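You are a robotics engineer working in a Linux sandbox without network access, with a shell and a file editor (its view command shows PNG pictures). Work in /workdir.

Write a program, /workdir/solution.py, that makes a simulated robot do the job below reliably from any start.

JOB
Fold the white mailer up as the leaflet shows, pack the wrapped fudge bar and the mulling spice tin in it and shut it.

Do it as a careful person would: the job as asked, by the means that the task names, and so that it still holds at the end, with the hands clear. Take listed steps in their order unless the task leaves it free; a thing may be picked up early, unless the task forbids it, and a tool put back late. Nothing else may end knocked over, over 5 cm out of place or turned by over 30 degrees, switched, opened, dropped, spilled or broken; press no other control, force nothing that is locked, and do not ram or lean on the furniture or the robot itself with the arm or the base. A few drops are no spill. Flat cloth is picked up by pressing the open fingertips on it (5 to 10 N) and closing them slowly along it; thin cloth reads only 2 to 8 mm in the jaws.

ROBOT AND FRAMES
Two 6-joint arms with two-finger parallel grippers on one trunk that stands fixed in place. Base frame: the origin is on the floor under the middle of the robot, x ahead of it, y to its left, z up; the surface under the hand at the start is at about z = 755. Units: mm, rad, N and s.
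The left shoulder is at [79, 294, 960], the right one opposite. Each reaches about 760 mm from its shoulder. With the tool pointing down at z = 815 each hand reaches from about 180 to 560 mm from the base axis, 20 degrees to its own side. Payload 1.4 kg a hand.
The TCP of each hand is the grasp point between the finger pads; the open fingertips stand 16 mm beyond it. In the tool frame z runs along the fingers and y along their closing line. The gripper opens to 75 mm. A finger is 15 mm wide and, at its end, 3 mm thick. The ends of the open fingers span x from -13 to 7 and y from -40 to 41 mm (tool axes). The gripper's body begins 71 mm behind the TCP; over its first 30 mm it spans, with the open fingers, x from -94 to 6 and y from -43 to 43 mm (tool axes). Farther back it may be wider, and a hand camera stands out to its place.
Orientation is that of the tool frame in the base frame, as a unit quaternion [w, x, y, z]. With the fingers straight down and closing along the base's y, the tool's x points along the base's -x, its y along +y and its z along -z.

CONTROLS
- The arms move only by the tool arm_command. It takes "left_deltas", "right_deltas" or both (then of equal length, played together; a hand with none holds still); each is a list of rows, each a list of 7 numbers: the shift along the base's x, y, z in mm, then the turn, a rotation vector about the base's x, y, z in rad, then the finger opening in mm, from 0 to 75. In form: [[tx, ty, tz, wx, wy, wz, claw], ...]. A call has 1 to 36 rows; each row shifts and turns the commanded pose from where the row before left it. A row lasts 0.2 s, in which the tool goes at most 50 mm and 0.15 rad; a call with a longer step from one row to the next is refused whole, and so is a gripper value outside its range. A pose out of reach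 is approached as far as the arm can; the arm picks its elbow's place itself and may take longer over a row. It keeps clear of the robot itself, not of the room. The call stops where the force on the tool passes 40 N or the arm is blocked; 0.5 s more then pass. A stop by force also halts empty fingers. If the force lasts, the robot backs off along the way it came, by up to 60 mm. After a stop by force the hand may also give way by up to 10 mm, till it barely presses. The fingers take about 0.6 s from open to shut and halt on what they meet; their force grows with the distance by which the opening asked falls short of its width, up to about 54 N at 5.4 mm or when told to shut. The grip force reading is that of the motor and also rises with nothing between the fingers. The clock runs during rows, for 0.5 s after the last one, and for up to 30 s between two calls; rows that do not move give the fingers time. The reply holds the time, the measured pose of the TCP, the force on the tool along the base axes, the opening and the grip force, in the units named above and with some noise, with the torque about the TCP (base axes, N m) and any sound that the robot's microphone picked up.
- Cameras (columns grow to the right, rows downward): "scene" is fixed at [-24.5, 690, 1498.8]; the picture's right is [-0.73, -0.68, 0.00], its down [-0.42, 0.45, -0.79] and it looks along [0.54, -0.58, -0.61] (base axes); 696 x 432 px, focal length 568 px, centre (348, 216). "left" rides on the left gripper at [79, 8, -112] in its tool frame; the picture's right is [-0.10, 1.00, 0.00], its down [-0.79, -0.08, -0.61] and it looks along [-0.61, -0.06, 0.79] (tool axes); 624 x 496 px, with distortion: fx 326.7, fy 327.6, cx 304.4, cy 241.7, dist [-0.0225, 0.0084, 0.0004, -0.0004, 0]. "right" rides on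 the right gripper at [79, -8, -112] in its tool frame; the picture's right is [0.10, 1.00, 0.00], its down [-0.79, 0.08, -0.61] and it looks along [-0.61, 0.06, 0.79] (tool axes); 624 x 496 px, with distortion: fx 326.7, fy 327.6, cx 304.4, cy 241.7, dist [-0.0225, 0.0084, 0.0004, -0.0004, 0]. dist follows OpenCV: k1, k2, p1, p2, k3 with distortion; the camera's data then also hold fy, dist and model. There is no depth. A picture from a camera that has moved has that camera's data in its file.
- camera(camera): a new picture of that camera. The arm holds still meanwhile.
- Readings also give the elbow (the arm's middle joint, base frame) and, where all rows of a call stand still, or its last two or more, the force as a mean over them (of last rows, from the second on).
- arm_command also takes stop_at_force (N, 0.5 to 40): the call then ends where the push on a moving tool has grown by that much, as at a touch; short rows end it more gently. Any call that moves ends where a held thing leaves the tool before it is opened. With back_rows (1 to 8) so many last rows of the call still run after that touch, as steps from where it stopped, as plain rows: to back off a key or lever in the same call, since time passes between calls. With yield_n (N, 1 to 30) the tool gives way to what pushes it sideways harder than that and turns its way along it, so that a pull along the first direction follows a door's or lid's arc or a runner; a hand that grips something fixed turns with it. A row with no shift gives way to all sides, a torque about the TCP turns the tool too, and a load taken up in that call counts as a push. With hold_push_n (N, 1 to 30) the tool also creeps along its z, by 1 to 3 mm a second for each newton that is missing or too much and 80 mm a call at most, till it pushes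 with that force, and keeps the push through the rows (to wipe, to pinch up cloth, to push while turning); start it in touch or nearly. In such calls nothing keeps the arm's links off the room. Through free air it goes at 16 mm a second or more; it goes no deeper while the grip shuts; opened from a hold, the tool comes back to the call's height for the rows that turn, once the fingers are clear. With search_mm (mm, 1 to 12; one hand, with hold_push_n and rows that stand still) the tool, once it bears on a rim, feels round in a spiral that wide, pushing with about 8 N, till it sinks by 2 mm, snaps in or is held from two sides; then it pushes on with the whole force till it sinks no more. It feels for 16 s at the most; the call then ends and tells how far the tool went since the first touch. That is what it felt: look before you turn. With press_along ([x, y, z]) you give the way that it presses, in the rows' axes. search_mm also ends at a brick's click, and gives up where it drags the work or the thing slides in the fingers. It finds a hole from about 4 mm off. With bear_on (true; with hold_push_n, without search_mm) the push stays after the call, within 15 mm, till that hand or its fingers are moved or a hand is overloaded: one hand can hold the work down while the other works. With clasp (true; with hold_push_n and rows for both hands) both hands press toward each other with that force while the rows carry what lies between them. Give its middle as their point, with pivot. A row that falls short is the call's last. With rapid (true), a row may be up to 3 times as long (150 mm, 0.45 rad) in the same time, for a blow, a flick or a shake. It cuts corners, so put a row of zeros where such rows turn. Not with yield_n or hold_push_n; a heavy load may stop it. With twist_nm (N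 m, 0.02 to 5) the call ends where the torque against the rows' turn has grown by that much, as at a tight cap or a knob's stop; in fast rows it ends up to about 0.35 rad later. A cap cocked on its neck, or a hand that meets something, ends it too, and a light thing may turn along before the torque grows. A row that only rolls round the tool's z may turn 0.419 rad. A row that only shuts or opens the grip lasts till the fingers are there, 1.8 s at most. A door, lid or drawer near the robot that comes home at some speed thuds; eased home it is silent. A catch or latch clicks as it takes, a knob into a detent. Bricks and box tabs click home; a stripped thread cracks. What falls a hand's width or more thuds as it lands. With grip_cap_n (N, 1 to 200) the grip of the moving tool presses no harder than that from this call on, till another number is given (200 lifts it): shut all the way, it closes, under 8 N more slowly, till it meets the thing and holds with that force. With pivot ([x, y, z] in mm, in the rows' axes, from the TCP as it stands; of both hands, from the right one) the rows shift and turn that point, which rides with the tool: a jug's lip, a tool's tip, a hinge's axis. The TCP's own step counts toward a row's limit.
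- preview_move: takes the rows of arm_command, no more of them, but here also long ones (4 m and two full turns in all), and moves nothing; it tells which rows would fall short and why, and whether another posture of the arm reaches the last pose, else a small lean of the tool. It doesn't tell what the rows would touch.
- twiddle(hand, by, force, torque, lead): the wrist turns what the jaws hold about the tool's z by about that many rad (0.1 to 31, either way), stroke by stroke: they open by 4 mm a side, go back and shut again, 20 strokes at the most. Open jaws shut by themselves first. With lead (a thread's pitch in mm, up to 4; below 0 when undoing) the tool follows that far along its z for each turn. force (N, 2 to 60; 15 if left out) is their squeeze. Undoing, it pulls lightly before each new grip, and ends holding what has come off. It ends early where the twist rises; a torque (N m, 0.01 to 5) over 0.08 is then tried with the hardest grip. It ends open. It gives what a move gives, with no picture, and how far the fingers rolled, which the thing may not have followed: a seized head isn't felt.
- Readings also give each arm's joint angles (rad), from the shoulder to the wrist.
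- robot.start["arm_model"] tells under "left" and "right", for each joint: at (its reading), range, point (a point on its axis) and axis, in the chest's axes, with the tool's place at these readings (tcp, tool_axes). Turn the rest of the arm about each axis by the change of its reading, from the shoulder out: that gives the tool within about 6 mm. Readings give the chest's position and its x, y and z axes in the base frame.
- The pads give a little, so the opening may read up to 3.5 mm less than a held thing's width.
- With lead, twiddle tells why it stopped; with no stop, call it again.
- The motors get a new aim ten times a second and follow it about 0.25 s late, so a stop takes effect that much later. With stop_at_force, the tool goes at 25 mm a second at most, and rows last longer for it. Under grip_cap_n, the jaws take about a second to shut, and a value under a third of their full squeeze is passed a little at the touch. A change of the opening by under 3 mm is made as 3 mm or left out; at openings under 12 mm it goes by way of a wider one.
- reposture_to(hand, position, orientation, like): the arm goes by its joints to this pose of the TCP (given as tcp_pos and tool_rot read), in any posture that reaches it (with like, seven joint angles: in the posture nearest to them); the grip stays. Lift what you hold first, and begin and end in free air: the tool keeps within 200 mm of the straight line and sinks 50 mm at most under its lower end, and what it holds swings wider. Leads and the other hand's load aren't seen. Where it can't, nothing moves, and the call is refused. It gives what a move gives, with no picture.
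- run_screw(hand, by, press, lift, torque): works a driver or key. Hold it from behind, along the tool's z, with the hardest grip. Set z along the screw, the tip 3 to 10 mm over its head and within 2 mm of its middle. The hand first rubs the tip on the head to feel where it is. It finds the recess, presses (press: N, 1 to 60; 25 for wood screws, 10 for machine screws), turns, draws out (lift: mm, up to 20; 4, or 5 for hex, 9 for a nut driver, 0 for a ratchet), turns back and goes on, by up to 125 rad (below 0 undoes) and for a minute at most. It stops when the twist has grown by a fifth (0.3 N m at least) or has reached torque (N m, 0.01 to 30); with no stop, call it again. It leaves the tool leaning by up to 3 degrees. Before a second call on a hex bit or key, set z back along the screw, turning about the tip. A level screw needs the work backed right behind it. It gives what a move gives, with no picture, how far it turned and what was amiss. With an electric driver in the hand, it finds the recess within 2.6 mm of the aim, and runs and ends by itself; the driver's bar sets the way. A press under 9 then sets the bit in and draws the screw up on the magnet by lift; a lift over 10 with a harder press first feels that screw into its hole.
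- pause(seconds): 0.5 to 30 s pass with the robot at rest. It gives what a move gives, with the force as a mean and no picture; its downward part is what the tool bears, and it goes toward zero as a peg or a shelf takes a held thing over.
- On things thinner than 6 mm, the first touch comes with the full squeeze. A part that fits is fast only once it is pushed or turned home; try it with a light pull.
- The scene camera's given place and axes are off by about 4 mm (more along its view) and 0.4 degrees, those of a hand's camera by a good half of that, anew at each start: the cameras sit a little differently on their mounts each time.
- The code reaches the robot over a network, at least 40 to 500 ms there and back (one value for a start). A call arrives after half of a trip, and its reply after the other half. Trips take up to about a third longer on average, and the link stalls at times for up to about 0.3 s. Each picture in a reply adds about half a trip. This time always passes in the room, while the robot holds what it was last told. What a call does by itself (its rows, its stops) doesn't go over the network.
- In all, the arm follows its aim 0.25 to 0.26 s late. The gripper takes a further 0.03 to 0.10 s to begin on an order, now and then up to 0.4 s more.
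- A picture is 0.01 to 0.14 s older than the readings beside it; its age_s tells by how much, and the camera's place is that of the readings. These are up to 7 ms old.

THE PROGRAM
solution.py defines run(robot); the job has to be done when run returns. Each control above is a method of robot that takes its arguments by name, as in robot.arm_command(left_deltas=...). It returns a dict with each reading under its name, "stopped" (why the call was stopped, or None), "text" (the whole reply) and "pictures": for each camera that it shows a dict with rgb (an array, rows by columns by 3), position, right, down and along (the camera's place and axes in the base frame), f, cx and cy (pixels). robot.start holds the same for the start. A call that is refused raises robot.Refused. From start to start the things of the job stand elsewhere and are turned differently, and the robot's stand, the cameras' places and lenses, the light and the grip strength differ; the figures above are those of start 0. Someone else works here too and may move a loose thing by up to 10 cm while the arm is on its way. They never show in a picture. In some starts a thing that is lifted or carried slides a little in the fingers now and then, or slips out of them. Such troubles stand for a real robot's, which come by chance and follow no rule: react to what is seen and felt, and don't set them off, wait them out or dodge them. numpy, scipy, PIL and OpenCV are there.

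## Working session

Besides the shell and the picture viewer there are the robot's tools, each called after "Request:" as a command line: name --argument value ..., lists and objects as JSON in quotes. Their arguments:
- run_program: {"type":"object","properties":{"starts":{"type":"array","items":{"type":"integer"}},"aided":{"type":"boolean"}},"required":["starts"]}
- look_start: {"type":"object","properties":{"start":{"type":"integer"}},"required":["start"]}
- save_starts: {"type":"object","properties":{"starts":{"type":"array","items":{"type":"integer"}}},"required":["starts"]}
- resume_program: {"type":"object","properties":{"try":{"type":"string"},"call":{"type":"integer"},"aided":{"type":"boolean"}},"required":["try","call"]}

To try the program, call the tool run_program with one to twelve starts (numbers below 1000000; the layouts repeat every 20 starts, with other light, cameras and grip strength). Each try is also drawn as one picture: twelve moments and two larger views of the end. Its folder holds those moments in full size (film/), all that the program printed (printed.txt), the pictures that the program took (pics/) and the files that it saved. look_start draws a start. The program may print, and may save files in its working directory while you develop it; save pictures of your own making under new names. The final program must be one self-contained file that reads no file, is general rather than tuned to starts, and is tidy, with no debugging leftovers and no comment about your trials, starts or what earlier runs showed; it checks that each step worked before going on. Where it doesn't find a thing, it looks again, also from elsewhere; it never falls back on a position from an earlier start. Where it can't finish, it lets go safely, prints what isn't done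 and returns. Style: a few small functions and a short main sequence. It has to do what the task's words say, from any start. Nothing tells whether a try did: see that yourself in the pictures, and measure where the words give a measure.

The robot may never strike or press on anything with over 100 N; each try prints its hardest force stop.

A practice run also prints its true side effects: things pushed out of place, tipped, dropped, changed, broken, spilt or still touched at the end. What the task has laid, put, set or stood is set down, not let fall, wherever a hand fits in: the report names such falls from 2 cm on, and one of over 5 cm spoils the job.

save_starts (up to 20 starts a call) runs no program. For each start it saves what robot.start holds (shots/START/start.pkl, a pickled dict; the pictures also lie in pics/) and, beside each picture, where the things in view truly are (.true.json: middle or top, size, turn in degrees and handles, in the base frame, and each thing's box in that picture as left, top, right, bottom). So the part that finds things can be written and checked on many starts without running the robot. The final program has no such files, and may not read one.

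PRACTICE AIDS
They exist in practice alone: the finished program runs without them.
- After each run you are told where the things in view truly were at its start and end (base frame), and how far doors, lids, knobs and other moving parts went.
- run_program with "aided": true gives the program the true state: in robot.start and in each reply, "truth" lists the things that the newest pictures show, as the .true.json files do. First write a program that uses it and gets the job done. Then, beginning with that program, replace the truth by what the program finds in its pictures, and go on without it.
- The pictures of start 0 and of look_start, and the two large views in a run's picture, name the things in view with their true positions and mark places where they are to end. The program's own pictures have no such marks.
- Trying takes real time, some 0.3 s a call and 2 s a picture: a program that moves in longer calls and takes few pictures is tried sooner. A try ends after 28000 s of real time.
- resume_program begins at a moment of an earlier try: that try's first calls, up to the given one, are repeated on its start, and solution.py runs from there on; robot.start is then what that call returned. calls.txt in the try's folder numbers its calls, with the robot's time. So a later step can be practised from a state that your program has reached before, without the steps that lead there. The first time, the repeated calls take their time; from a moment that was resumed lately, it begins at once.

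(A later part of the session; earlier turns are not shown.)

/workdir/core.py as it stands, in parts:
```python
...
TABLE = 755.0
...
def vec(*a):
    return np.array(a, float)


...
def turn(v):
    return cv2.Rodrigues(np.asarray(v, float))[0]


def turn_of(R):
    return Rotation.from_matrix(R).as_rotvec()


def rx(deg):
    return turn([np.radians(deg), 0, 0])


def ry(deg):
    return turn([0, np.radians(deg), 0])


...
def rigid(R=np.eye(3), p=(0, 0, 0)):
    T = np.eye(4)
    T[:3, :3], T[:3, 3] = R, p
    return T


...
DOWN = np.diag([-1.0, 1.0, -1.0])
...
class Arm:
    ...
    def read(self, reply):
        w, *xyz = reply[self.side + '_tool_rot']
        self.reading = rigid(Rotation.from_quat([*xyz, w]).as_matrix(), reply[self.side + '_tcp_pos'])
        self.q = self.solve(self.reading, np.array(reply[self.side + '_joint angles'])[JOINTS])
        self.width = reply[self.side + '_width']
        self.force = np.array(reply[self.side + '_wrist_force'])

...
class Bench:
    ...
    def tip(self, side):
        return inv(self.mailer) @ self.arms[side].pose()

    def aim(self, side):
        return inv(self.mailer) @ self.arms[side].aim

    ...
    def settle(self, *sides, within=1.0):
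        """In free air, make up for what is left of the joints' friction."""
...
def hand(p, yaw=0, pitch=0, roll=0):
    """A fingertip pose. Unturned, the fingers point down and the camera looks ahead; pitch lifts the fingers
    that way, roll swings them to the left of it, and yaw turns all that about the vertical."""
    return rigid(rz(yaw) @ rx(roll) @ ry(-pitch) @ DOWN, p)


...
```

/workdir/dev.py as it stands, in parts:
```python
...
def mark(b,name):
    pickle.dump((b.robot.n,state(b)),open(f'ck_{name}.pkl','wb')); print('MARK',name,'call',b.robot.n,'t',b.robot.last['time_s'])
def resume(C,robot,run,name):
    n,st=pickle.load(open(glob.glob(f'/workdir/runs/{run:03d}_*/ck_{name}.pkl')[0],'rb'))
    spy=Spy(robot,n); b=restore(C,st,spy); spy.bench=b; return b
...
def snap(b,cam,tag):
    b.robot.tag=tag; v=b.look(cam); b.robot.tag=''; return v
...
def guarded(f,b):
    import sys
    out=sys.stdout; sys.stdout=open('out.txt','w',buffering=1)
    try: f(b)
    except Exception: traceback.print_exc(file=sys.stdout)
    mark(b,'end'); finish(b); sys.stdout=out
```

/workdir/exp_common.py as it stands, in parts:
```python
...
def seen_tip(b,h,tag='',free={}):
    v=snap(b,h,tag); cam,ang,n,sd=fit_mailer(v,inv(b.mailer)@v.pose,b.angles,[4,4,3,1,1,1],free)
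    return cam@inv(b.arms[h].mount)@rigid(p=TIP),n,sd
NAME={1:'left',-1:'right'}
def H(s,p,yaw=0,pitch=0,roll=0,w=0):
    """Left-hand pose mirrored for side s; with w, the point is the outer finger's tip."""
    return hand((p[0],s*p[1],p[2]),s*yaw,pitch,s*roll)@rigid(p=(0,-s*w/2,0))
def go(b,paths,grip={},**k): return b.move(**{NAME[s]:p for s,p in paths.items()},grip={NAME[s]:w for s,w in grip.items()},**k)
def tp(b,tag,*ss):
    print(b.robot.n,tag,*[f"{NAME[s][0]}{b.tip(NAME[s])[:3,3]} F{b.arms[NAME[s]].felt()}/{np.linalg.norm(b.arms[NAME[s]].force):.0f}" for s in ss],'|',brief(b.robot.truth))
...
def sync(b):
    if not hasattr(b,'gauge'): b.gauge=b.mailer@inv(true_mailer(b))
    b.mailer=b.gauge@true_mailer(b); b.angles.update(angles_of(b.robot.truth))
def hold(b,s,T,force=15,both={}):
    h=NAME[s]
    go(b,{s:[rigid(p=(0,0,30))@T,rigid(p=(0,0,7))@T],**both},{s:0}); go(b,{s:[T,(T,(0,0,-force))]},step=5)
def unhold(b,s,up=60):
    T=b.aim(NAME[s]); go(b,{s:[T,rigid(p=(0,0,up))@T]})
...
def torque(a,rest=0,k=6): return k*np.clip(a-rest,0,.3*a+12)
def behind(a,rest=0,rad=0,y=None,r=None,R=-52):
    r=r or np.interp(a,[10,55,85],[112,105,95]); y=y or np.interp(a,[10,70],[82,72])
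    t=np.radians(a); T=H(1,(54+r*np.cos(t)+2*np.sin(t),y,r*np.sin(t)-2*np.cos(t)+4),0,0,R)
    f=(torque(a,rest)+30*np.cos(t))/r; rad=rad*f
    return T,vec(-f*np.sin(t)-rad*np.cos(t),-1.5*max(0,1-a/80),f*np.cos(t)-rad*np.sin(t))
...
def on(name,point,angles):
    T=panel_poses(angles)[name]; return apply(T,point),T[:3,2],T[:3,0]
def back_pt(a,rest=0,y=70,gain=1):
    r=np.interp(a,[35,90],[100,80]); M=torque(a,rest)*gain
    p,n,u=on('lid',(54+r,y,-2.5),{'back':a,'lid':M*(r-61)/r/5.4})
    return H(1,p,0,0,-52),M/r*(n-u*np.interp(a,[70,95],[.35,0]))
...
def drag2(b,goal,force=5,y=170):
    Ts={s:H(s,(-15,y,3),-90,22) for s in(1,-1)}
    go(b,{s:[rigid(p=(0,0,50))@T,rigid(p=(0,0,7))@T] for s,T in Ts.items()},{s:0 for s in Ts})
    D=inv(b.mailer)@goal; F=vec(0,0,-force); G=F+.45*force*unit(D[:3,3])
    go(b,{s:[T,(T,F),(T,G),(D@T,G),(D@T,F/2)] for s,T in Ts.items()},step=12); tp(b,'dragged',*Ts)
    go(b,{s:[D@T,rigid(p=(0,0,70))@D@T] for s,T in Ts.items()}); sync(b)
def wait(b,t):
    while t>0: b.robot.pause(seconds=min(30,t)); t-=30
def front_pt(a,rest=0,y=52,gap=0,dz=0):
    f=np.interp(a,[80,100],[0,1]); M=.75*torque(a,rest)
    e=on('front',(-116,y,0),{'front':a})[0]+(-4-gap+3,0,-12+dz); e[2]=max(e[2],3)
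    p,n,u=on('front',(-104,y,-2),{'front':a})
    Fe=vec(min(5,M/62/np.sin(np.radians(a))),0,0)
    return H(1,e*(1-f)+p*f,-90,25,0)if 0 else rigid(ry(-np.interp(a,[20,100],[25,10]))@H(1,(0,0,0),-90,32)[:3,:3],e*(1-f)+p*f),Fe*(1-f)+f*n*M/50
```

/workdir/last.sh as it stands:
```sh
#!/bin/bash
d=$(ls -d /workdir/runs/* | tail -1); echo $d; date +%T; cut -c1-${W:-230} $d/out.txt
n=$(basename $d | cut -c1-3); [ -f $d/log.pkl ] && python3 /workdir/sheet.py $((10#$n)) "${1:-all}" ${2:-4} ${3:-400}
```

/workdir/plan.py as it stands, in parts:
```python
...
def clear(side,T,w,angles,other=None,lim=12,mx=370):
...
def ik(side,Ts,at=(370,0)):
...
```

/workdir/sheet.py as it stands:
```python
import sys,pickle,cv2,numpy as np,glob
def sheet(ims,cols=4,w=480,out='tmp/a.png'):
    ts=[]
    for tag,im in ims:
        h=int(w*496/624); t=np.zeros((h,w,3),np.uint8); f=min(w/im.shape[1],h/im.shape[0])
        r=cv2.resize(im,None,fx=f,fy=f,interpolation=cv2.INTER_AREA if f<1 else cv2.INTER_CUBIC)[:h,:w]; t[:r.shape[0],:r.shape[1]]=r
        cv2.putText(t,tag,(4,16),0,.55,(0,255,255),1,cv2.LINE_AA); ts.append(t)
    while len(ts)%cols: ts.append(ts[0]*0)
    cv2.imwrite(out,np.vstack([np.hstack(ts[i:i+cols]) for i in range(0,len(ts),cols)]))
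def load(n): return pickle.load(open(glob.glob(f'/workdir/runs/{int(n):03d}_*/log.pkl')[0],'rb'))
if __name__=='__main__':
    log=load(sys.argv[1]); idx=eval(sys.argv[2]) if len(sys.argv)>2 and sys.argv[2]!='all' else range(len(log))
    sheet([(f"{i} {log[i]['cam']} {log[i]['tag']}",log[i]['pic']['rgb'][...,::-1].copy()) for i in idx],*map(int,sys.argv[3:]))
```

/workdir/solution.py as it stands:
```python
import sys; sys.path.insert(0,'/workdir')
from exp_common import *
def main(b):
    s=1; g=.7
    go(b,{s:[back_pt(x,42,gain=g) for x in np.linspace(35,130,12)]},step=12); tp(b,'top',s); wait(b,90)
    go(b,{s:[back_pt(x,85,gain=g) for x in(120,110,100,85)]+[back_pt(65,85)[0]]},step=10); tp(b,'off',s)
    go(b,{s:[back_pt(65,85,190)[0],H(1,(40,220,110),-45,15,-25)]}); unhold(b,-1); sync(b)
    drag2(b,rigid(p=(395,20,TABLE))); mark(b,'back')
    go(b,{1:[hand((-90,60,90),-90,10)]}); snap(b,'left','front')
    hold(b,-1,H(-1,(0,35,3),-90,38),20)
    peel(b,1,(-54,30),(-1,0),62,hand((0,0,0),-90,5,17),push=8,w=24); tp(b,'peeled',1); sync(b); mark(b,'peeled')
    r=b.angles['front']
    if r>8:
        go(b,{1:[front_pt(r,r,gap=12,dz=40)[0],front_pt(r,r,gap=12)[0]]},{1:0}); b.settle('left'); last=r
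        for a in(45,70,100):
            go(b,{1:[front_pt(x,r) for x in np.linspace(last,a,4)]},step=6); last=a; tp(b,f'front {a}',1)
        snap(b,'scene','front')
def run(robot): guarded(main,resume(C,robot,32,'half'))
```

```bash
cd /workdir; grep -l "def pinch_peel" runs/*/solution.py; cat runs/027*/solution.py | tail -12; cat runs/027*/out.txt | cut -c1-170; cat runs/025*/out.txt | cut -c1-170; sed -n '/def pinch_peel/,/^def main/p' runs/023*/solution.py
```

```text
    def U(a,y=80,rest=0,rad=0,under=2):
        t=np.radians(a); T=H(s,(54+r*np.cos(t)+under*np.sin(t),y,r*np.sin(t)-under*np.cos(t)+4),0,0,R)
        f=max(0,4.5*min(a-rest,.3*a+12)+70*np.cos(t))/r; rad=rad*f
        return T,vec(-f*np.sin(t)-rad*np.cos(t),-s*1.5*max(0,1-a/80),f*np.cos(t)-rad*np.sin(t))
    go(b,{s:[H(s,(170,160,30),0,0,R),H(s,(170,142,9),0,0,R)]},{s:0}); b.settle(h)
    go(b,{s:[H(s,(170,130,5),0,0,R),(H(s,(168,84,5),0,0,R),(0,-s*2,0))]},step=6); tp(b,'in',s); snap(b,h,'in')
    for a in(10,25,40,55,70,85,100,115,130,142):
        r=np.interp(a,[10,55,85],[112,105,95])
        go(b,{s:[U(a-5,np.interp(a,[10,70],[80,70]),rad=.4*(a>60)),U(a,np.interp(a,[10,70],[80,70]),rad=.4*(a>60))]},step=8); tp(b,f'{a}',s)
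        if a in(55,100,142): snap(b,'scene',f'{a}')
    go(b,{s:[U(a,70,85) for a in(125,110,95,80,70)]+[U(65,170,85)[0]]},step=12); tp(b,'off',s); snap(b,'scene','off')
def run(robot): guarded(main,resume(C,robot,23,'placed'))
41 pressed 60.3 12.5 l[168.3 101.7  -1.6] F[  0.3   3.1 -21.9] | M315,33,1 y1 t0 
42 20 w58.0 7.7 l[171.8  95.   12.7] F[  0.6   3.4 -21.1] | M315,33,1 y1 t0 LW=26
43 38 w56.1 0.1 l[172.7  88.2  20.5] F[  0.5   2.9 -20.6] | M315,33,1 y1 t0 LW=47
46 off l[175.2 103.5  59.4] F[ 0.  -0.5  0.8] | M315,33,1 y1 t0 LW=20
MARK wing call 50 t 76.7
55 in l[168.7  83.2   5.3] F[-0.7 -1.   0. ] | M315,33,1 y1 t0 LW=49 RI=1 RT=-1
57 10 l[162.9  80.8  24.7] F[-0.  -1.7 -0.1] | M315,32,11 y1 t5 back=1 LW=47 lid=1 RBE=1 RFE=1 RI=1 RO=2 RT=1
58 25 l[151.7  75.8  52.6] F[-0.1 -0.9  0.1] | M315,30,29 y1 t13 back=2 LW=37 lid=2 RBE=1 RFE=2 RI=4 RO=5 RT=4
59 40 l[132.6  72.1  74.9] F[ 0.4 -0.8  0.3] | M315,26,43 y1 t19 back=2 LW=30 lid=2 RBE=1 RFE=1 RI=6 RO=6 RT=6
60 55 l[114.4  71.4  91.5] F[-1.2 -0.4  0.3] | M315,24,50 y1 t22 back=2 LW=27 lid=1 RBE=1 RFE=1 RI=7 RO=7 RT=8
62 70 l[80.2 69.8 94.2] F[-0.4  0.3  0.8] | M315,33,1 y1 t0 LW=24 RBE=1 RFE=1 RI=1 RO=-1
63 85 l[52.6 70.5 94.8] F[-0.6  0.8  0.5] | M315,33,1 y1 t0 LW=24 RBE=1 RFE=1 RI=1 RO=-1
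64 100 l[28.4 71.2 94.7] F[ 0.1 -0.2 -0.4] | M315,33,1 y1 t0 LW=24 RBE=1 RFE=1 RI=1 RO=-1
66 115 l[ 6.5 72.2 86.8] F[ 0.2 -0.6 -0.8] | M315,33,1 y1 t0 RBE=1 RFE=1 RI=1 RO=-1
67 130 l[-13.5  73.3  72.5] F[-0.1 -0.1 -0.4] | M315,33,1 y1 t0 RBE=1 RFE=1 RI=1 RO=-1
68 142 l[-26.2  74.1  56.4] F[0.1 0.5 0.2] | M315,33,1 y1 t0 RBE=1 RFE=1 RI=1 RO=-1
70 off l[ 94.7 170.1  90.3] F[-0.4 -0.  -0.1] | M315,33,1 y1 t0 LW=24 RBE=1 RFE=1 RI=1 RO=-1
MARK end call 71 t 109.0
43 pressed 52.2 8.5 l[173.  105.1  -0.1] F[  0.1  -0.3 -24.1] | M315,34,1 y1 t0 
44 8 w52.0 7.0 l[173.4 104.4   5.4] F[  0.2   3.3 -23.3] | M315,34,1 y1 t0 LW=11
45 16 w51.7 6.3 l[173.9 102.1   9.7] F[  0.1   3.3 -22.8] | M315,34,1 y1 t0 LW=19
46 24 w51.4 3.7 l[173.9  99.5  13.2] F[ -0.2   3.1 -22.2] | M315,34,1 y1 t0 LW=28
47 32 w50.9 1.2 l[175.2  96.3  16.8] F[ -0.3   2.8 -21.9] | M315,34,1 y1 t0 LW=36
Traceback (most recent call last):
  File "/workdir/dev.py", line 53, in guarded
    try: f(b)
         ~^^^
  File "solution.py", line 6, in main
    pinch_peel(b,1,(176,77.3),(0,1),53.7,0,10,(8,16,24,32,40))
    ~~~~~~~~~~^^^^^^^^^^^^^^^^^^^^^^^^^^^^^^^^^^^^^^^^^^^^^^^^
  File "/workdir/exp_common.py", line 75, in pinch_peel
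    go(b,{s:[P(top,w-1,0,press)]}); tp(b,f'{top} w{b.arms[h].width} {b.robot.last[h+"_finger_force"]}',s)
    ~~^^^^^^^^^^^^^^^^^^^^^^^^^^^^
  File "/workdir/exp_common.py", line 28, in go
    def go(b,paths,grip={},**k): return b.move(**{NAME[s]:p for s,p in paths.items()},grip={NAME[s]:w for s,w in grip.items()},**k)
                                        ~~~~~~^^^^^^^^^^^^^^^^^^^^^^^^^^^^^^^^^^^^^^^^^^^^^^^^^^^^^^^^^^^^^^^^^^^^^^^^^^^^^^^^^^^^^
  File "/workdir/core.py", line 417, in move
    rows[side] += [arm.row(blend(A, B, f), a + f * (b - a), grip.get(side, arm.grip))
                   ~~~~~~~^^^^^^^^^^^^^^^^^^^^^^^^^^^^^^^^^^^^^^^^^^^^^^^^^^^^^^^^^^^
  File "/workdir/core.py", line 146, in row
    self.wanted = self.joints_for(pose, self.wanted)
                  ~~~~~~~~~~~~~~~^^^^^^^^^^^^^^^^^^^
  File "/workdir/core.py", line 141, in joints_for
    return self.solve(rigid(p=-self.shift) @ pose @ rigid(p=-TIP), q + self.offsets) - self.offsets
           ~~~~~~~~~~^^^^^^^^^^^^^^^^^^^^^^^^^^^^^^^^^^^^^^^^^^^^^^^^^^^^^^^^^^^^^^^
  File "/workdir/core.py", line 131, in solve
    raise Stuck(f'the {self.side} hand cannot reach {goal[:3, 3].round()}')
core.Stuck: the left hand cannot reach [490. 131. 789.]
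MARK end call 47 t 68.0
```

```bash
cd /workdir; cat >> exp_common.py <<'E'
def fix(b,s,tag='fix',free={}):
    """dev: correct the arm's shift so that its model agrees with the picture"""
    h=NAME[s]; S,n,sd=seen_tip(b,h,tag,free); d=(S-b.tip(h))[:3,3]; a=b.arms[h]
    print(b.robot.n,'fix',d,np.degrees(turn_of(S[:3,:3]@b.tip(h)[:3,:3].T)),n,sd[:3]); d=b.mailer[:3,:3]@d
    a.shift=a.shift+d; a.aim=rigid(p=d)@a.aim
def pp(b,s,x,hinge,edge,pitch=10,top=38,press=20,back=7,look=True):
    h=NAME[s]; w=edge-hinge+back; W=min(75,w+9)
    def P(phi,w,dz=0,F=0,lever=1):
        R=rx(s*phi); return rigid(R@ry(-pitch)@DOWN,vec(x,s*(hinge-back),3+dz)+R@vec(0,s*w/2,0)),(0,0,-F),R@vec(0,-s*w/2*lever,0)
    def log(t): tp(b,f'{t} w{b.arms[h].width} {b.robot.last[h+"_finger_force"]}',s)
    go(b,{s:[P(-4,W,35)]},{s:W},grip_cap_n=200)
    if look: fix(b,s)
    go(b,{s:[P(-4,W,8)]}); b.settle(h)
    go(b,{s:[P(-4,W),P(-4,W,0,4,0)]},step=4); log('down')
    go(b,{s:[P(-4,w,0,4,0)]*2},{s:w-1}); log('closed')
    go(b,{s:[P(-4,w,0,press,.4)]}); go(b,{s:[P(-4,w-1,0,press,.4)]*4},{s:w-9},grip_cap_n=12); log('pressed')
    for part in((4,12,20),(29,top)): go(b,{s:[P(a,w-1-a/10,0,press) for a in part]}); log(part[-1])
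    wait(b,3)
    go(b,{s:[P(top*.8,w-6,0,5),P(top*.6,W,0,1),P(top*.5,W,8)]},{s:W},grip_cap_n=200); T=b.aim(h)
    go(b,{s:[rigid(p=(0,4*s,40))@T]}); tp(b,'off',s); sync(b)
def side_front(a,rest=0,y=None):
    M=.75*torque(a,rest); r=50
    p,n,u=on('front',(-54-r,y or np.interp(a,[10,70],[82,76]),-2.5),{'front':a}); p[2]=max(p[2],5)
    return H(1,p+(np.interp(a,[20,90],[0,-9]),0,0),0,0,-52),M/r*n+(0,-1*max(0,1-a/80),0)
E
cat > solution.py <<'E'
import sys; sys.path.insert(0,'/workdir')
from exp_common import *
def main(b):
    s=1
    go(b,{1:[H(1,(-30,170,75),-90,22),H(1,(-75,110,70),0,10)],-1:[H(-1,(-30,170,75),-90,22)]}); snap(b,'left','x'); sync(b)
    pp(b,1,-76,85.3,137); mark(b,'ear')
    hold(b,-1,H(-1,(5,30,3),-90,38),18)
    go(b,{s:[H(s,(-96,165,30),0,0,-52),H(s,(-96,148,9),0,0,-52)]},{s:0}); b.settle('left')
    go(b,{s:[H(s,(-96,136,5),0,0,-52),(H(s,(-98,84,5),0,0,-52),(0,-2,0))]},step=6); tp(b,'in',s); last=3
    for a in(25,45,65):
        go(b,{s:[side_front(x) for x in np.linspace(last,a,4)]},step=6); last=a; tp(b,f'front {a}',s)
    snap(b,'left','65'); snap(b,'right','65')
def run(robot): guarded(main,resume(C,robot,34,'back'))
E
python3 - <<'E'
import sys; sys.path.insert(0,'/workdir')
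from exp_common import *
from plan import *
A={'back':75,'left wing':26}
for a in(5,25,45,65,90,135):
    T=side_front(a,0)[0]; print(a,T[:3,3],clear('left',T,0,{**A,'front':a,'left front ear':np.interp(a,[0,60],[50,25])},('right',H(-1,(5,30,3),-90,38),0),mx=372),ik('left',[T],(372,20)))
E
```

```text
5 [-104.2   82.     5. ] tip+1/front:-2 fin-1/left front ear:-9 cam/robot:0 ['q[ 12  33 142 -10  40  19]']
25 [-101.6   80.5   19. ] tip+1/front:-3 fin+1/left front ear:-8 cam/robot:3 ['q[ 12  30 142  -6  40  20]']
45 [-95.4  78.5  34. ] tip-1/front:-3 fin+1/left front ear:-5 cam/robot:10 ['q[ 12  27 140  -2  40  20]']
65 [-84.5  76.5  45.1] tip-1/front:-3 tip+1/left front ear:-4 cam/robot:21 ['q[ 12  25 137   2  40  20]']
90 [-67.   76.   51.5] tip-1/front:-3 tip+1/left front ear:-3 cam/robot:37 ['q[ 12  27 132   7  40  19]']
135 [-30.5  76.   39.7] tip+1/front:-0 tip+1/left front ear:1 body/left wing:-7 ['q[ 10  34 123  10  39  17]']
```

```bash
cd /workdir; python3 - <<'E'
s=open('/workdir/solution.py').read()
s=s.replace("""    go(b,{1:[H(1,(-30,170,75),-90,22),H(1,(-75,110,70),0,10)],-1:[H(-1,(-30,170,75),-90,22)]}); snap(b,'left','x'); sync(b)
""","""    go(b,{s:[H(s,(-20,175,75),-90,22)] for s in(1,-1)}); sync(b); drag2(b,rigid(p=(410,15,TABLE)))
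    go(b,{1:[H(1,(-40,175,75),-90,22),H(1,(-75,130,70),0,10)],-1:[H(-1,(-30,175,75),-90,22)]}); snap(b,'left','x'); sync(b); mark(b,'back')
""")
open('/workdir/solution.py','w').write(s)
E
```

```text
(no output)
```

Request:
resume_program --try "034_start1" --call 74 --aided true

```text
start 1: the program ran to its end; ended at 275 s after 30 calls; force stops 0; side effects: gift box is still touched; gift box left front ear is still touched; picture: runs/035_start1/film.png
truly, at the start (base frame, mm): white mailer middle [325.0, 80.0, 756.0], turned -90.0 degrees; wrapped fudge bar middle [493.0, 380.0, 764.0], turned 13.0 degrees; white mailer inside top [329.0, 80.0, 758.0], turned -90.0 degrees; mulling spice tin middle [490.0, -304.0, 764.0], turned -168.0 degrees; white mailer left inner wall middle [325.0, 266.0, 756.0], turned to 0.0 degrees (shut 90.0, open 0.0); white mailer left wall top middle [325.0, 233.0, 756.0], turned to 0.0 degrees (shut 90.0, open 0.0); white mailer right inner wall middle [325.0, -106.0, 756.0], turned to 0.0 degrees (shut 90.0, open 0.0); white mailer left front ear middle [242.0, 189.0, 756.0], turned to -0.0 degrees (shut 90.0, open 0.0); white mailer left outer wall middle [325.0, 199.0, 756.0], turned to -0.0 degrees (shut 90.0, open 0.0); white mailer right wall top middle [325.0, -73.0, 756.0], turned to 0.0 degrees (shut 90.0, open 0.0); white mailer left back ear middle [408.0, 189.0, 756.0], turned to 0.0 degrees (shut 90.0, open 0.0); white mailer right outer wall middle [325.0, -39.0, 756.0], turned to -0.0 degrees (shut 90.0, open 0.0)
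truly, at the end (base frame, mm): white mailer middle [397.0, 7.0, 756.0], turned -91.0 degrees; wrapped fudge bar middle [493.0, 380.0, 764.0], turned 13.0 degrees; white mailer inside top [401.0, 7.0, 758.0], turned -91.0 degrees; mulling spice tin middle [490.0, -304.0, 764.0], turned -168.0 degrees; white mailer left front ear middle [315.0, 87.0, 780.0], turned to 104.1 degrees (shut 90.0, open 0.0); white mailer back wall middle [461.0, 6.0, 786.0], turned to 71.1 degrees (shut 90.0, open 0.0); white mailer right outer wall middle [396.0, -112.0, 757.0], turned to 0.0 degrees (shut 90.0, open 0.0); white mailer left outer wall middle [398.0, 126.0, 757.0], turned to 0.1 degrees (shut 90.0, open 0.0); white mailer right back ear middle [459.0, -103.0, 784.0], turned to -0.1 degrees (shut 90.0, open 0.0); white mailer front wall middle [313.0, 7.0, 757.0], turned to 0.3 degrees (shut 90.0, open 0.0); white mailer left wall top middle [398.0, 160.0, 757.0], turned to -0.1 degrees (shut 90.0, open 0.0); white mailer right front ear middle [313.0, -101.0, 757.0], turned to 0.5 degrees (shut 90.0, open 0.0); white mailer right wall top middle [395.0, -146.0, 757.0], turned to -0.1 degrees (shut 90.0, open 0.0); white mailer left back ear middle [461.0, 115.0, 784.0], turned to -0.1 degrees (shut 90.0, open 0.0); white mailer lid middle [488.0, 6.0, 864.0], turned to 0.0 degrees (shut 90.0, open 0.0); white mailer left inner wall middle [398.0, 193.0, 757.0], turned to 0.0 degrees (shut 90.0, open 0.0)
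truly, parts that move: white mailer left inner wall turns from 90 (shut) to 0 (open) degrees: 0 at the start, 0 to 0.2 on the way, 0 at the end; white mailer left wall top turns from 90 (shut) to 0 (open) degrees: 0 at the start, -0.1 to 0.2 on the way, -0.1 at the end; white mailer right inner wall turns from 90 (shut) to 0 (open) degrees: 0 at the start, 0 to 0.5 on the way, 0.1 at the end; white mailer left front ear turns from 90 (shut) to 0 (open) degrees: -0 at the start, -0 to 104.1 on the way, 104.1 at the end; white mailer left outer wall turns from 90 (shut) to 0 (open) degrees: -0 at the start, -0 to 0.1 on the way, 0.1 at the end; white mailer right wall top turns from 90 (shut) to 0 (open) degrees: 0 at the start, -0.5 to 0 on the way, -0.1 at the end; white mailer left back ear turns from 90 (shut) to 0 (open) degrees: 0 at the start, -0.1 to 0.2 on the way, -0.1 at the end; white mailer right outer wall turns from 90 (shut) to 0 (open) degrees: -0 at the start, -0 to -0 on the way, 0 at the end
```

```bash
cd /workdir; ./last.sh all 4 400
```

```text
/workdir/runs/035_start1
20:41:52
77 dragged l[  9.5 165.    5.3] F[ 2.1 -0.7 -6.3]/4 r[  13.1 -176.7    2.7] F[-0.1 -0.1 -2.3]/2 | M396,8,1 y0 t0 LW=25
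MARK back call 80 t 235.7
82 fix [-1.   3.  -1.8] [ 0.  -0.2 -0.2] 253 [0.2 0.3 0.4]
86 down w67.8 0.1 l[-72.4 111.4   3.3] F[-0.  -0.5 -5.9]/6 | M397,7,0 y-1 t0 
87 closed w57.7 0.0 l[-73.1 111.8   2.8] F[-0.1 -1.3 -6.1]/6 | M397,7,0 y-1 t0 
89 pressed w52.3 10.3 l[-74.8 112.    1. ] F[  0.1   0.2 -20.8]/19 | M397,8,1 y-1 t0 
90 20 w51.3 4.5 l[-74.4 107.6  12.8] F[  0.1   1.9 -19.5]/20 | M397,8,1 y-1 t0 LFE=26
91 38 w50.1 0.1 l[-73.6 101.3  20.4] F[ -0.    1.5 -19.5]/20 | M397,8,1 y-1 t0 LFE=45
94 off l[-74.9 114.5  62.8] F[-0.1 -0.1 -0.4]/3 | M397,7,1 y-1 t0 LFE=22
MARK ear call 94 t 257.2
99 in l[-97.9  89.7   2. ] F[-0.  -6.1 -1.3]/5 | M397,7,0 y-1 t0 back=71 LFE=55
100 front 25 l[-96.6  91.1   9.4] F[ 0.4 -6.1  1.4]/5 | M397,7,0 y-1 t0 back=71 front=6 LFE=58
101 front 45 l[-81.9  83.6  36.3] F[ 0.3 -6.9 -1.5]/2 | M397,7,0 y-1 t0 back=71 LFE=99
102 front 65 l[-64.8  77.2  50.7] F[ 0.4 -3.1 -1.1]/1 | M397,7,0 y-1 t0 back=71 LFE=104
MARK end call 104 t 274.5
```

View /workdir/tmp/a.png

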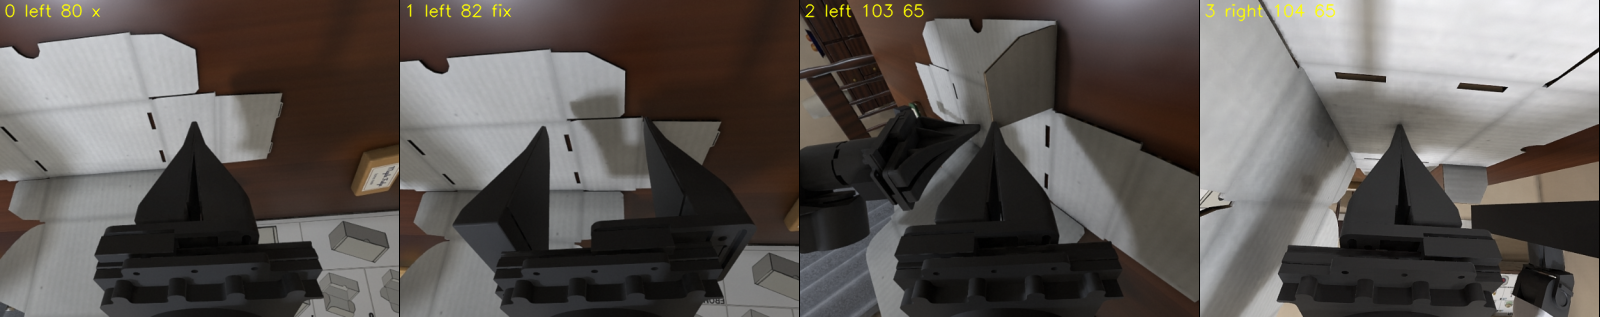

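```bash
cd /workdir; python3 - <<'E'
s=open('/workdir/exp_common.py').read()
i=s.index('def pp('); j=s.index('def side_front')
s=s[:i]+'''def pp(b,s,hinge,out,radius,yaw=0,pitch=10,top=38,press=20,back=7,look=True):
    h=NAME[s]; w=radius+back; W=min(75,w+9); out=vec(*out,0); axis=np.cross(out,(0,0,1)); R0=hand((0,0,0),yaw,pitch)[:3,:3]
    def P(phi,w,dz=0,F=0,lever=1,more=0):
        R=turn(axis*np.radians(phi)); return rigid(R@R0,vec(*hinge,3+dz)-(back+more)*out+R@out*w/2),(0,0,-F),-R@out*w/2*lever
    def log(t): tp(b,f'{t} w{b.arms[h].width} {b.robot.last[h+"_finger_force"]}',s)
    go(b,{s:[P(-4,W,35)]},{s:W},grip_cap_n=200)
    if look: fix(b,s)
    go(b,{s:[P(-4,W,8)]}); b.settle(h)
    go(b,{s:[P(-4,W),P(-4,W,0,4,0)]},step=4); log('down')
    go(b,{s:[P(-4,w,0,4,0)]*2},{s:w-1}); log('closed')
    go(b,{s:[P(-4,w,0,press,.4)]}); go(b,{s:[P(-4,w-1,0,press,.4)]*4},{s:w-10},grip_cap_n=12); log('pressed')
    for part in((4,12,20),(29,top)): go(b,{s:[P(a,w-1-a/10,0,press) for a in part]}); log(part[-1])
    wait(b,4)
    go(b,{s:[P(top*.8,w-6,0,5),P(top*.6,W,0,1),P(top*.5,W,8)]},{s:W},grip_cap_n=200); T=b.aim(h)
    go(b,{s:[rigid(p=out*4+(0,0,40))@T]}); tp(b,'off',s); sync(b)
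'''+s[j:]
open('/workdir/exp_common.py','w').write(s)
E
cat > solution.py <<'E'
import sys; sys.path.insert(0,'/workdir')
from exp_common import *
def main(b):
    s=1
    go(b,{1:[hand((-80,70,70),-90,10)]})
    pp(b,1,(-54,50),(-1,0),62,-90,10,press=18,back=6); mark(b,'peeled')
    r=b.angles['front']
    if r>8:
        go(b,{1:[front_pt(r,r,gap=12,dz=60)[0]]},{1:0})
        hold(b,-1,H(-1,(13,40,3),-90,38),18)
        go(b,{1:[front_pt(r,r,gap=12)[0]]}); b.settle('left'); last=r
        for a in(45,70,100,120,135):
            go(b,{1:[front_pt(x,r) for x in np.linspace(last,a,4)]},step=6); last=a; tp(b,f'front {a} {front_pt(a,r)[0][:3,3]}',1)
        T,f=front_pt(150,r); go(b,{1:[(T,f*3)]}); tp(b,'hard',1); snap(b,'right','front'); wait(b,10); tp(b,'dwelt',1)
        go(b,{1:[front_pt(x,85) for x in(135,120,100)]+[front_pt(85,85,gap=5)[0],front_pt(75,85,gap=10,dz=60)[0]]},step=10); tp(b,'off',1)
        unhold(b,-1,100); snap(b,'left','end'); snap(b,'scene','end'); tp(b,'end'); sync(b)
def run(robot): guarded(main,resume(C,robot,35,'back'))
E
```

```text
(no output)
```

Request:
resume_program --try "035_start1" --call 80 --aided true

```text
start 1: the program ran to its end; ended at 303 s after 33 calls; force stops 0; side effects: none; picture: runs/036_start1/film.png
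truly, at the start (base frame, mm): white mailer middle [325.0, 80.0, 756.0], turned -90.0 degrees; wrapped fudge bar middle [493.0, 380.0, 764.0], turned 13.0 degrees; white mailer inside top [329.0, 80.0, 758.0], turned -90.0 degrees; mulling spice tin middle [490.0, -304.0, 764.0], turned -168.0 degrees; white mailer left inner wall middle [325.0, 266.0, 756.0], turned to 0.0 degrees (shut 90.0, open 0.0); white mailer left wall top middle [325.0, 233.0, 756.0], turned to 0.0 degrees (shut 90.0, open 0.0); white mailer right inner wall middle [325.0, -106.0, 756.0], turned to 0.0 degrees (shut 90.0, open 0.0); white mailer left front ear middle [242.0, 189.0, 756.0], turned to -0.0 degrees (shut 90.0, open 0.0); white mailer left outer wall middle [325.0, 199.0, 756.0], turned to -0.0 degrees (shut 90.0, open 0.0); white mailer right wall top middle [325.0, -73.0, 756.0], turned to 0.0 degrees (shut 90.0, open 0.0); white mailer left back ear middle [408.0, 189.0, 756.0], turned to 0.0 degrees (shut 90.0, open 0.0); white mailer right outer wall middle [325.0, -39.0, 756.0], turned to -0.0 degrees (shut 90.0, open 0.0)
truly, at the end (base frame, mm): white mailer middle [434.0, 6.0, 756.0], turned -112.0 degrees; wrapped fudge bar middle [493.0, 380.0, 764.0], turned 13.0 degrees; white mailer inside top [438.0, 4.0, 758.0], turned -112.0 degrees; mulling spice tin middle [490.0, -304.0, 764.0], turned -168.0 degrees; white mailer right lid wing middle [495.0, -125.0, 858.0], turned to 0.1 degrees (shut 90.0, open 0.0); white mailer lid middle [532.0, -33.0, 858.0], turned to -0.4 degrees (shut 90.0, open 0.0); white mailer front wall middle [358.0, 36.0, 768.0], turned to 21.9 degrees (shut 90.0, open 0.0); white mailer back wall middle [497.0, -19.0, 784.0], turned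 to 63.7 degrees (shut 90.0, open 0.0); white mailer right back ear middle [457.0, -120.0, 783.0], turned to -0.1 degrees (shut 90.0, open 0.0); white mailer right outer wall middle [391.0, -105.0, 757.0], turned to 0.6 degrees (shut 90.0, open 0.0); white mailer right front ear middle [319.0, -66.0, 768.0], turned to 0.5 degrees (shut 90.0, open 0.0); white mailer right wall top middle [378.0, -136.0, 757.0], turned to -0.2 degrees (shut 90.0, open 0.0); white mailer left front ear middle [399.0, 137.0, 767.0], turned to 0.0 degrees (shut 90.0, open 0.0); white mailer tuck flap middle [565.0, -46.0, 929.0], turned to -1.1 degrees (shut 90.0, open 0.0); white mailer left lid wing middle [560.0, 61.0, 863.0], turned to 25.1 degrees (shut 90.0, open 0.0); white mailer right inner wall middle [366.0, -167.0, 757.0], turned to -0.0 degrees (shut 90.0, open 0.0)
truly, parts that move: white mailer left inner wall turns from 90 (shut) to 0 (open) degrees: 0 at the start, 0 to 0.1 on the way, 0 at the end; white mailer left wall top turns from 90 (shut) to 0 (open) degrees: 0 at the start, -0.1 to 0 on the way, -0.1 at the end; white mailer right inner wall turns from 90 (shut) to 0 (open) degrees: 0 at the start, 0 to 0.1 on the way, -0 at the end; white mailer left front ear turns from 90 (shut) to 0 (open) degrees: -0 at the start, -0 to -0 on the way, 0 at the end; white mailer left outer wall turns from 90 (shut) to 0 (open) degrees: -0 at the start, -0 to 0.2 on the way, 0.1 at the end; white mailer right wall top turns from 90 (shut) to 0 (open) degrees: 0 at the start, -0.2 to 0 on the way, -0.2 at the end; white mailer left back ear turns from 90 (shut) to 0 (open) degrees: 0 at the start, -0.1 to 0 on the way, -0.1 at the end; white mailer right outer wall turns from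 90 (shut) to 0 (open) degrees: -0 at the start, -0 to 0.9 on the way, 0.6 at the end
```

```bash
cd /workdir; ./last.sh all 4 400
```

```text
/workdir/runs/036_start1
20:45:59
83 fix [-1.9  2.6 -2.9] [ 0.3  0.2 -0.1] 142 [0.4 0.3 0.5]
86 down w74.7 0.1 l[-86.3  49.2   3.6] F[ 0.8 -0.2 -6.4]/8 | M397,7,0 y-1 t0 back=71
87 closed w66.7 0.0 l[-86.5  50.4   2.9] F[ 1.5 -0.  -6.3]/6 | M397,7,0 y-1 t0 back=71
89 pressed w59.6 12.7 l[-88.5  50.1   0.7] F[  0.2   0.1 -19.2]/19 | M396,7,1 y-1 t0 back=71
90 20 w58.8 8.9 l[-83.7  51.1  13.4] F[ -1.9  -0.3 -17.2]/18 | M396,7,0 y-1 t0 back=71 front=24
91 38 w57.8 2.9 l[-77.5  52.1  20.9] F[ -1.2  -0.6 -16.7]/17 | M396,7,0 y-1 t0 back=60 front=41
94 off l[-87.8  48.4  63.1] F[ 0.4  0.1 -0.2]/1 | M396,7,0 y-1 t0 back=60 front=19
MARK peeled call 94 t 261.5
102 front 45 [-99.9  52.   32.3] l[-101.6   54.3   29.4] F[2.  0.8 2.1]/5 | M396,7,0 y-1 t0 back=60 front=37
103 front 70 [-77.6  52.   47.2] l[-91.1  60.6  37.6] F[ 3.8 -0.1  1.3]/6 | M400,9,0 y-3 t0 back=61 front=45
104 front 100 [-48.8  52.   51.3] l[-75.4  66.   41.3] F[ 7.5 -2.2 -3.4]/11 | M407,10,0 y-7 t0 back=62 front=51
105 front 120 [-32.   52.   46.6] l[-75.8  70.3  30.2] F[ 8.9 -1.7 -4. ]/13 | M414,9,0 y-10 t0 back=62 front=38 RO=1
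106 front 135 [-21.1  52.   39.3] l[-70.3  76.9  17.6] F[ 8.2 -2.  -3.4]/11 | M423,7,0 y-14 t0 back=63 front=24 RO=1
107 hard l[-53.8  89.1   0.1] F[ 8.4 -1.6 -8.8]/15 | M436,5,0 y-21 t0 back=64 front=8 RO=1
109 dwelt l[-53.8  89.1   0.1] F[ 8.4 -1.6 -8.8]/15 | M436,5,0 y-21 t0 back=64 front=8 RO=1
110 off l[-81.   52.5 109.4] F[ 0.1  0.1 -0. ]/2 | M436,5,0 y-21 t0 back=64 front=22 RO=1
113 end | M434,6,0 y-22 t0 back=64 flap=-1 front=22 LW=25 RO=1
MARK end call 113 t 301.7
```

View /workdir/tmp/a.png

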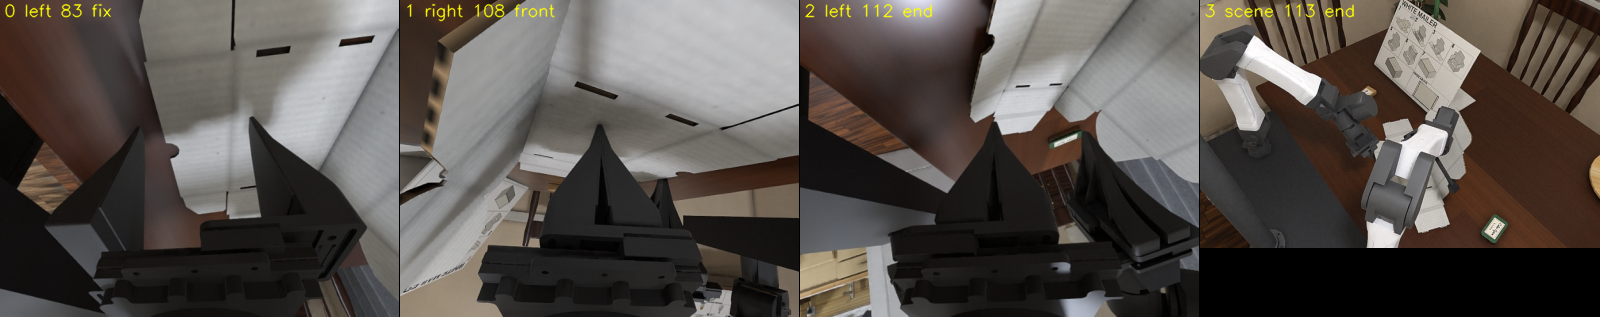

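```bash
cd /workdir; sed -i 's/def front_pt(a,rest=0,y=52/def front_pt(a,rest=0,y=-55/; s/@H(1,(0,0,0),-90,32)\[:3,:3\]/@H(1,(0,0,0),-90,28)[:3,:3]/' exp_common.py
python3 - <<'E'
import sys; sys.path.insert(0,'/workdir')
from exp_common import *
from plan import *
A={'back':44,'left wing':26}; Hd=H(-1,(-10,160,3),-90,38)
for a in(20,45,70,100,135,148):
    T=front_pt(a,20)[0]; print(a,T[:3,3],clear('left',T,0,{**A,'front':a},('right',Hd,75),mx=400),ik('left',[T],(400,10)))
print(ik('right',[Hd],(400,10)),clear('right',Hd,75,{**A,'front':100}))
for a in(35,60,90,120,146):
    T=back_pt(a,44)[0]; print(a,T[:3,3],clear('left',T,0,{**A,'front':85,'back':a,'lid':4},('right',H(-1,(5,192,3),-90,38),75),mx=400),ik('left',[T],(400,10)))
E
```

```text
20 [-113.8  -55.     9.3] tip+1/front:2 body/robot:24 body/other fin+1:59 ['q[ 64  28 129 -13  97 -35]']
45 [-99.9 -55.   32.3] tip+1/front:1 body/other body:44 ['q[ 60  25 124  -3  92 -36]']
70 [-77.6 -55.   47.2] tip+1/front:0 body/other body:45 ['q[ 55  26 116   7  86 -38]']
100 [-48.8 -55.   51.3] tip+1/front:1 body/other body:40 ['q[ 50  30 106  16  79 -40]']
135 [-21.1 -55.   39.3] tip-1/front:1 body/other body:31 ['q[ 47  35 101  17  78 -43]']
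148 [-13.5 -55.   31. ] tip-1/front:1 body/other body:27 ['q[ 46  37 100  16  78 -44]']
['q[ 13  30 120  19  53 -73]'] 
35 [138.2  70.   55.6] tip-1/lid:-3 fin-1/left wing:-12 ['q[ 8 73 41 56 39 13]']
60 [100.4  70.   80. ] tip-1/lid:-3 fin-1/left wing:-7 ['q[ 9 58 65 46 39 14]']
90 [54.5 70.  81.9] tip-1/lid:-2 tip+1/left wing:-1 ['q[10 47 85 36 39 16]']
120 [13.6 70.  71. ] tip-1/back:11 tip+1/lid:-1 tip+1/left wing:0 ['q[ 11  41 100  26  39  17]']
146 [-13.2  70.   45.7] tip-1/back:8 tip-1/lid:-1 tip+1/left wing:1 ['q[ 12  40 109  17  39  18]']
```

```bash
cd /workdir; cat >> exp_common.py <<'E'
def hold_wide(b,s,x,y,force=22):
    T=H(s,(x,y,3),-90,38); go(b,{s:[rigid(p=(0,0,50))@T,rigid(p=(0,0,7))@T]},{s:75}); go(b,{s:[T,(T,(0,0,-force))]},step=5)
def park(b,*ss): go(b,{s:[H(s,(-30,190,90),-90,22)] for s in ss})
E
cat > solution.py <<'E'
import sys; sys.path.insert(0,'/workdir')
from exp_common import *
def main(b):
    s=1
    go(b,{s:[behind(33,50,y=180)[0],H(1,(60,220,110),-45,15,-25)]}); unhold(b,-1); park(b,1,-1); sync(b)
    drag2(b,rigid(p=(425,5,TABLE))); park(b,1,-1)
    go(b,{1:[hand((-80,70,80),-90,10)]}); snap(b,'left','x'); sync(b)
    pp(b,1,(-54,50),(-1,0),62,-90,10,press=18,back=6); mark(b,'peeled')
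    r=b.angles['front']
    go(b,{1:[front_pt(r,r,gap=12,dz=60)[0]]},{1:0})
    hold_wide(b,-1,-10,160)
    go(b,{1:[front_pt(r,r,gap=12)[0]]}); b.settle('left'); last=r
    for a in(45,70,100,120,135):
        go(b,{1:[front_pt(x,r) for x in np.linspace(last,a,4)]},step=6); last=a; tp(b,f'front {a} {front_pt(a,r)[0][:3,3]}',1)
    T,f=front_pt(150,r); go(b,{1:[(T,vec(3,0,-12))]}); tp(b,'hard',1); wait(b,10); tp(b,'dwelt',1)
    go(b,{1:[front_pt(x,85) for x in(135,120,100)]+[front_pt(85,85,gap=5)[0],front_pt(75,85,gap=10,dz=60)[0]]},step=10); tp(b,'off',1)
    unhold(b,-1,60); sync(b); mark(b,'front'); r=b.angles['back']
    hold_wide(b,-1,5,192)
    go(b,{1:[H(1,(-50,150,120),-90,22),H(1,(60,220,110),-45,15,-25),back_pt(r-12,r,180)[0],back_pt(r-12,r,76)[0]]})
    go(b,{s:[back_pt(x,r,gain=.7) for x in np.linspace(r-8,132,12)]},step=12); tp(b,'top',s)
    T,f=back_pt(155,r); go(b,{1:[(T,vec(-3,0,-12))]}); tp(b,'hard',1); wait(b,10); tp(b,'dwelt',1)
    go(b,{s:[back_pt(x,85,gain=.7) for x in(135,120,110,100,85)]+[back_pt(68,85)[0]]},step=10); tp(b,'off',s)
    go(b,{s:[back_pt(68,85,190)[0],H(1,(40,230,110),-45,15,-25)]}); unhold(b,-1); park(b,1,-1)
    snap(b,'left','end'); snap(b,'right','end'); snap(b,'scene','end'); tp(b,'end'); sync(b)
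def run(robot): guarded(main,resume(C,robot,32,'half'))
E
```

```text
(no output)
```

Request:
resume_program --try "032_start1" --call 64 --aided true

```text
start 1: the program ran to its end; ended at 194 s after 39 calls; force stops 0; side effects: gift box right inner is still touched; picture: runs/037_start1/film.png
truly, at the start (base frame, mm): white mailer middle [325.0, 80.0, 756.0], turned -90.0 degrees; wrapped fudge bar middle [493.0, 380.0, 764.0], turned 13.0 degrees; white mailer inside top [329.0, 80.0, 758.0], turned -90.0 degrees; mulling spice tin middle [490.0, -304.0, 764.0], turned -168.0 degrees; white mailer left inner wall middle [325.0, 266.0, 756.0], turned to 0.0 degrees (shut 90.0, open 0.0); white mailer left wall top middle [325.0, 233.0, 756.0], turned to 0.0 degrees (shut 90.0, open 0.0); white mailer right inner wall middle [325.0, -106.0, 756.0], turned to 0.0 degrees (shut 90.0, open 0.0); white mailer left front ear middle [242.0, 189.0, 756.0], turned to -0.0 degrees (shut 90.0, open 0.0); white mailer left outer wall middle [325.0, 199.0, 756.0], turned to -0.0 degrees (shut 90.0, open 0.0); white mailer right wall top middle [325.0, -73.0, 756.0], turned to 0.0 degrees (shut 90.0, open 0.0); white mailer left back ear middle [408.0, 189.0, 756.0], turned to 0.0 degrees (shut 90.0, open 0.0); white mailer right outer wall middle [325.0, -39.0, 756.0], turned to -0.0 degrees (shut 90.0, open 0.0)
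truly, at the end (base frame, mm): white mailer middle [397.0, 2.0, 757.0], turned -91.0 degrees; wrapped fudge bar middle [493.0, 380.0, 764.0], turned 13.0 degrees; white mailer inside top [401.0, 2.0, 758.0], turned -91.0 degrees; mulling spice tin middle [490.0, -304.0, 764.0], turned -168.0 degrees; white mailer right inner wall middle [394.0, -184.0, 756.0], turned to 0.8 degrees (shut 90.0, open 0.0); white mailer right wall top middle [395.0, -151.0, 756.0], turned to -0.8 degrees (shut 90.0, open 0.0); white mailer right outer wall middle [395.0, -117.0, 757.0], turned to 0.0 degrees (shut 90.0, open 0.0); white mailer right front ear middle [335.0, -105.0, 785.0], turned to -11.8 degrees (shut 90.0, open 0.0); white mailer front wall middle [342.0, 3.0, 787.0], turned to 87.8 degrees (shut 90.0, open 0.0); white mailer right back ear middle [473.0, -108.0, 773.0], turned to 0.1 degrees (shut 90.0, open 0.0); white mailer right lid wing middle [544.0, -99.0, 820.0], turned to 0.1 degrees (shut 90.0, open 0.0); white mailer left front ear middle [339.0, 111.0, 785.0], turned to -11.8 degrees (shut 90.0, open 0.0); white mailer back wall middle [476.0, 1.0, 774.0], turned to 34.3 degrees (shut 90.0, open 0.0); white mailer left outer wall middle [399.0, 121.0, 757.0], turned to 0.0 degrees (shut 90.0, open 0.0); white mailer lid middle [545.0, 0.0, 820.0], turned to -0.5 degrees (shut 90.0, open 0.0); white mailer left back ear middle [477.0, 110.0, 773.0], turned to 0.2 degrees (shut 90.0, open 0.0)
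truly, parts that move: white mailer left inner wall turns from 90 (shut) to 0 (open) degrees: 0 at the start, 0 to 0.1 on the way, 0.1 at the end; white mailer left wall top turns from 90 (shut) to 0 (open) degrees: 0 at the start, -0.1 to 0.2 on the way, -0 at the end; white mailer right inner wall turns from 90 (shut) to 0 (open) degrees: 0 at the start, 0 to 1.4 on the way, 0.8 at the end; white mailer left front ear turns from 90 (shut) to 0 (open) degrees: -0 at the start, -27.5 to -0 on the way, -11.8 at the end; white mailer left outer wall turns from 90 (shut) to 0 (open) degrees: -0 at the start, -0 to 0.4 on the way, 0 at the end; white mailer right wall top turns from 90 (shut) to 0 (open) degrees: 0 at the start, -1 to 0.4 on the way, -0.8 at the end; white mailer left back ear turns from 90 (shut) to 0 (open) degrees: 0 at the start, 0 to 0.2 on the way, 0.2 at the end; white mailer right outer wall turns from 90 (shut) to 0 (open) degrees: -0 at the start, -1.9 to 0.1 on the way, 0 at the end
```

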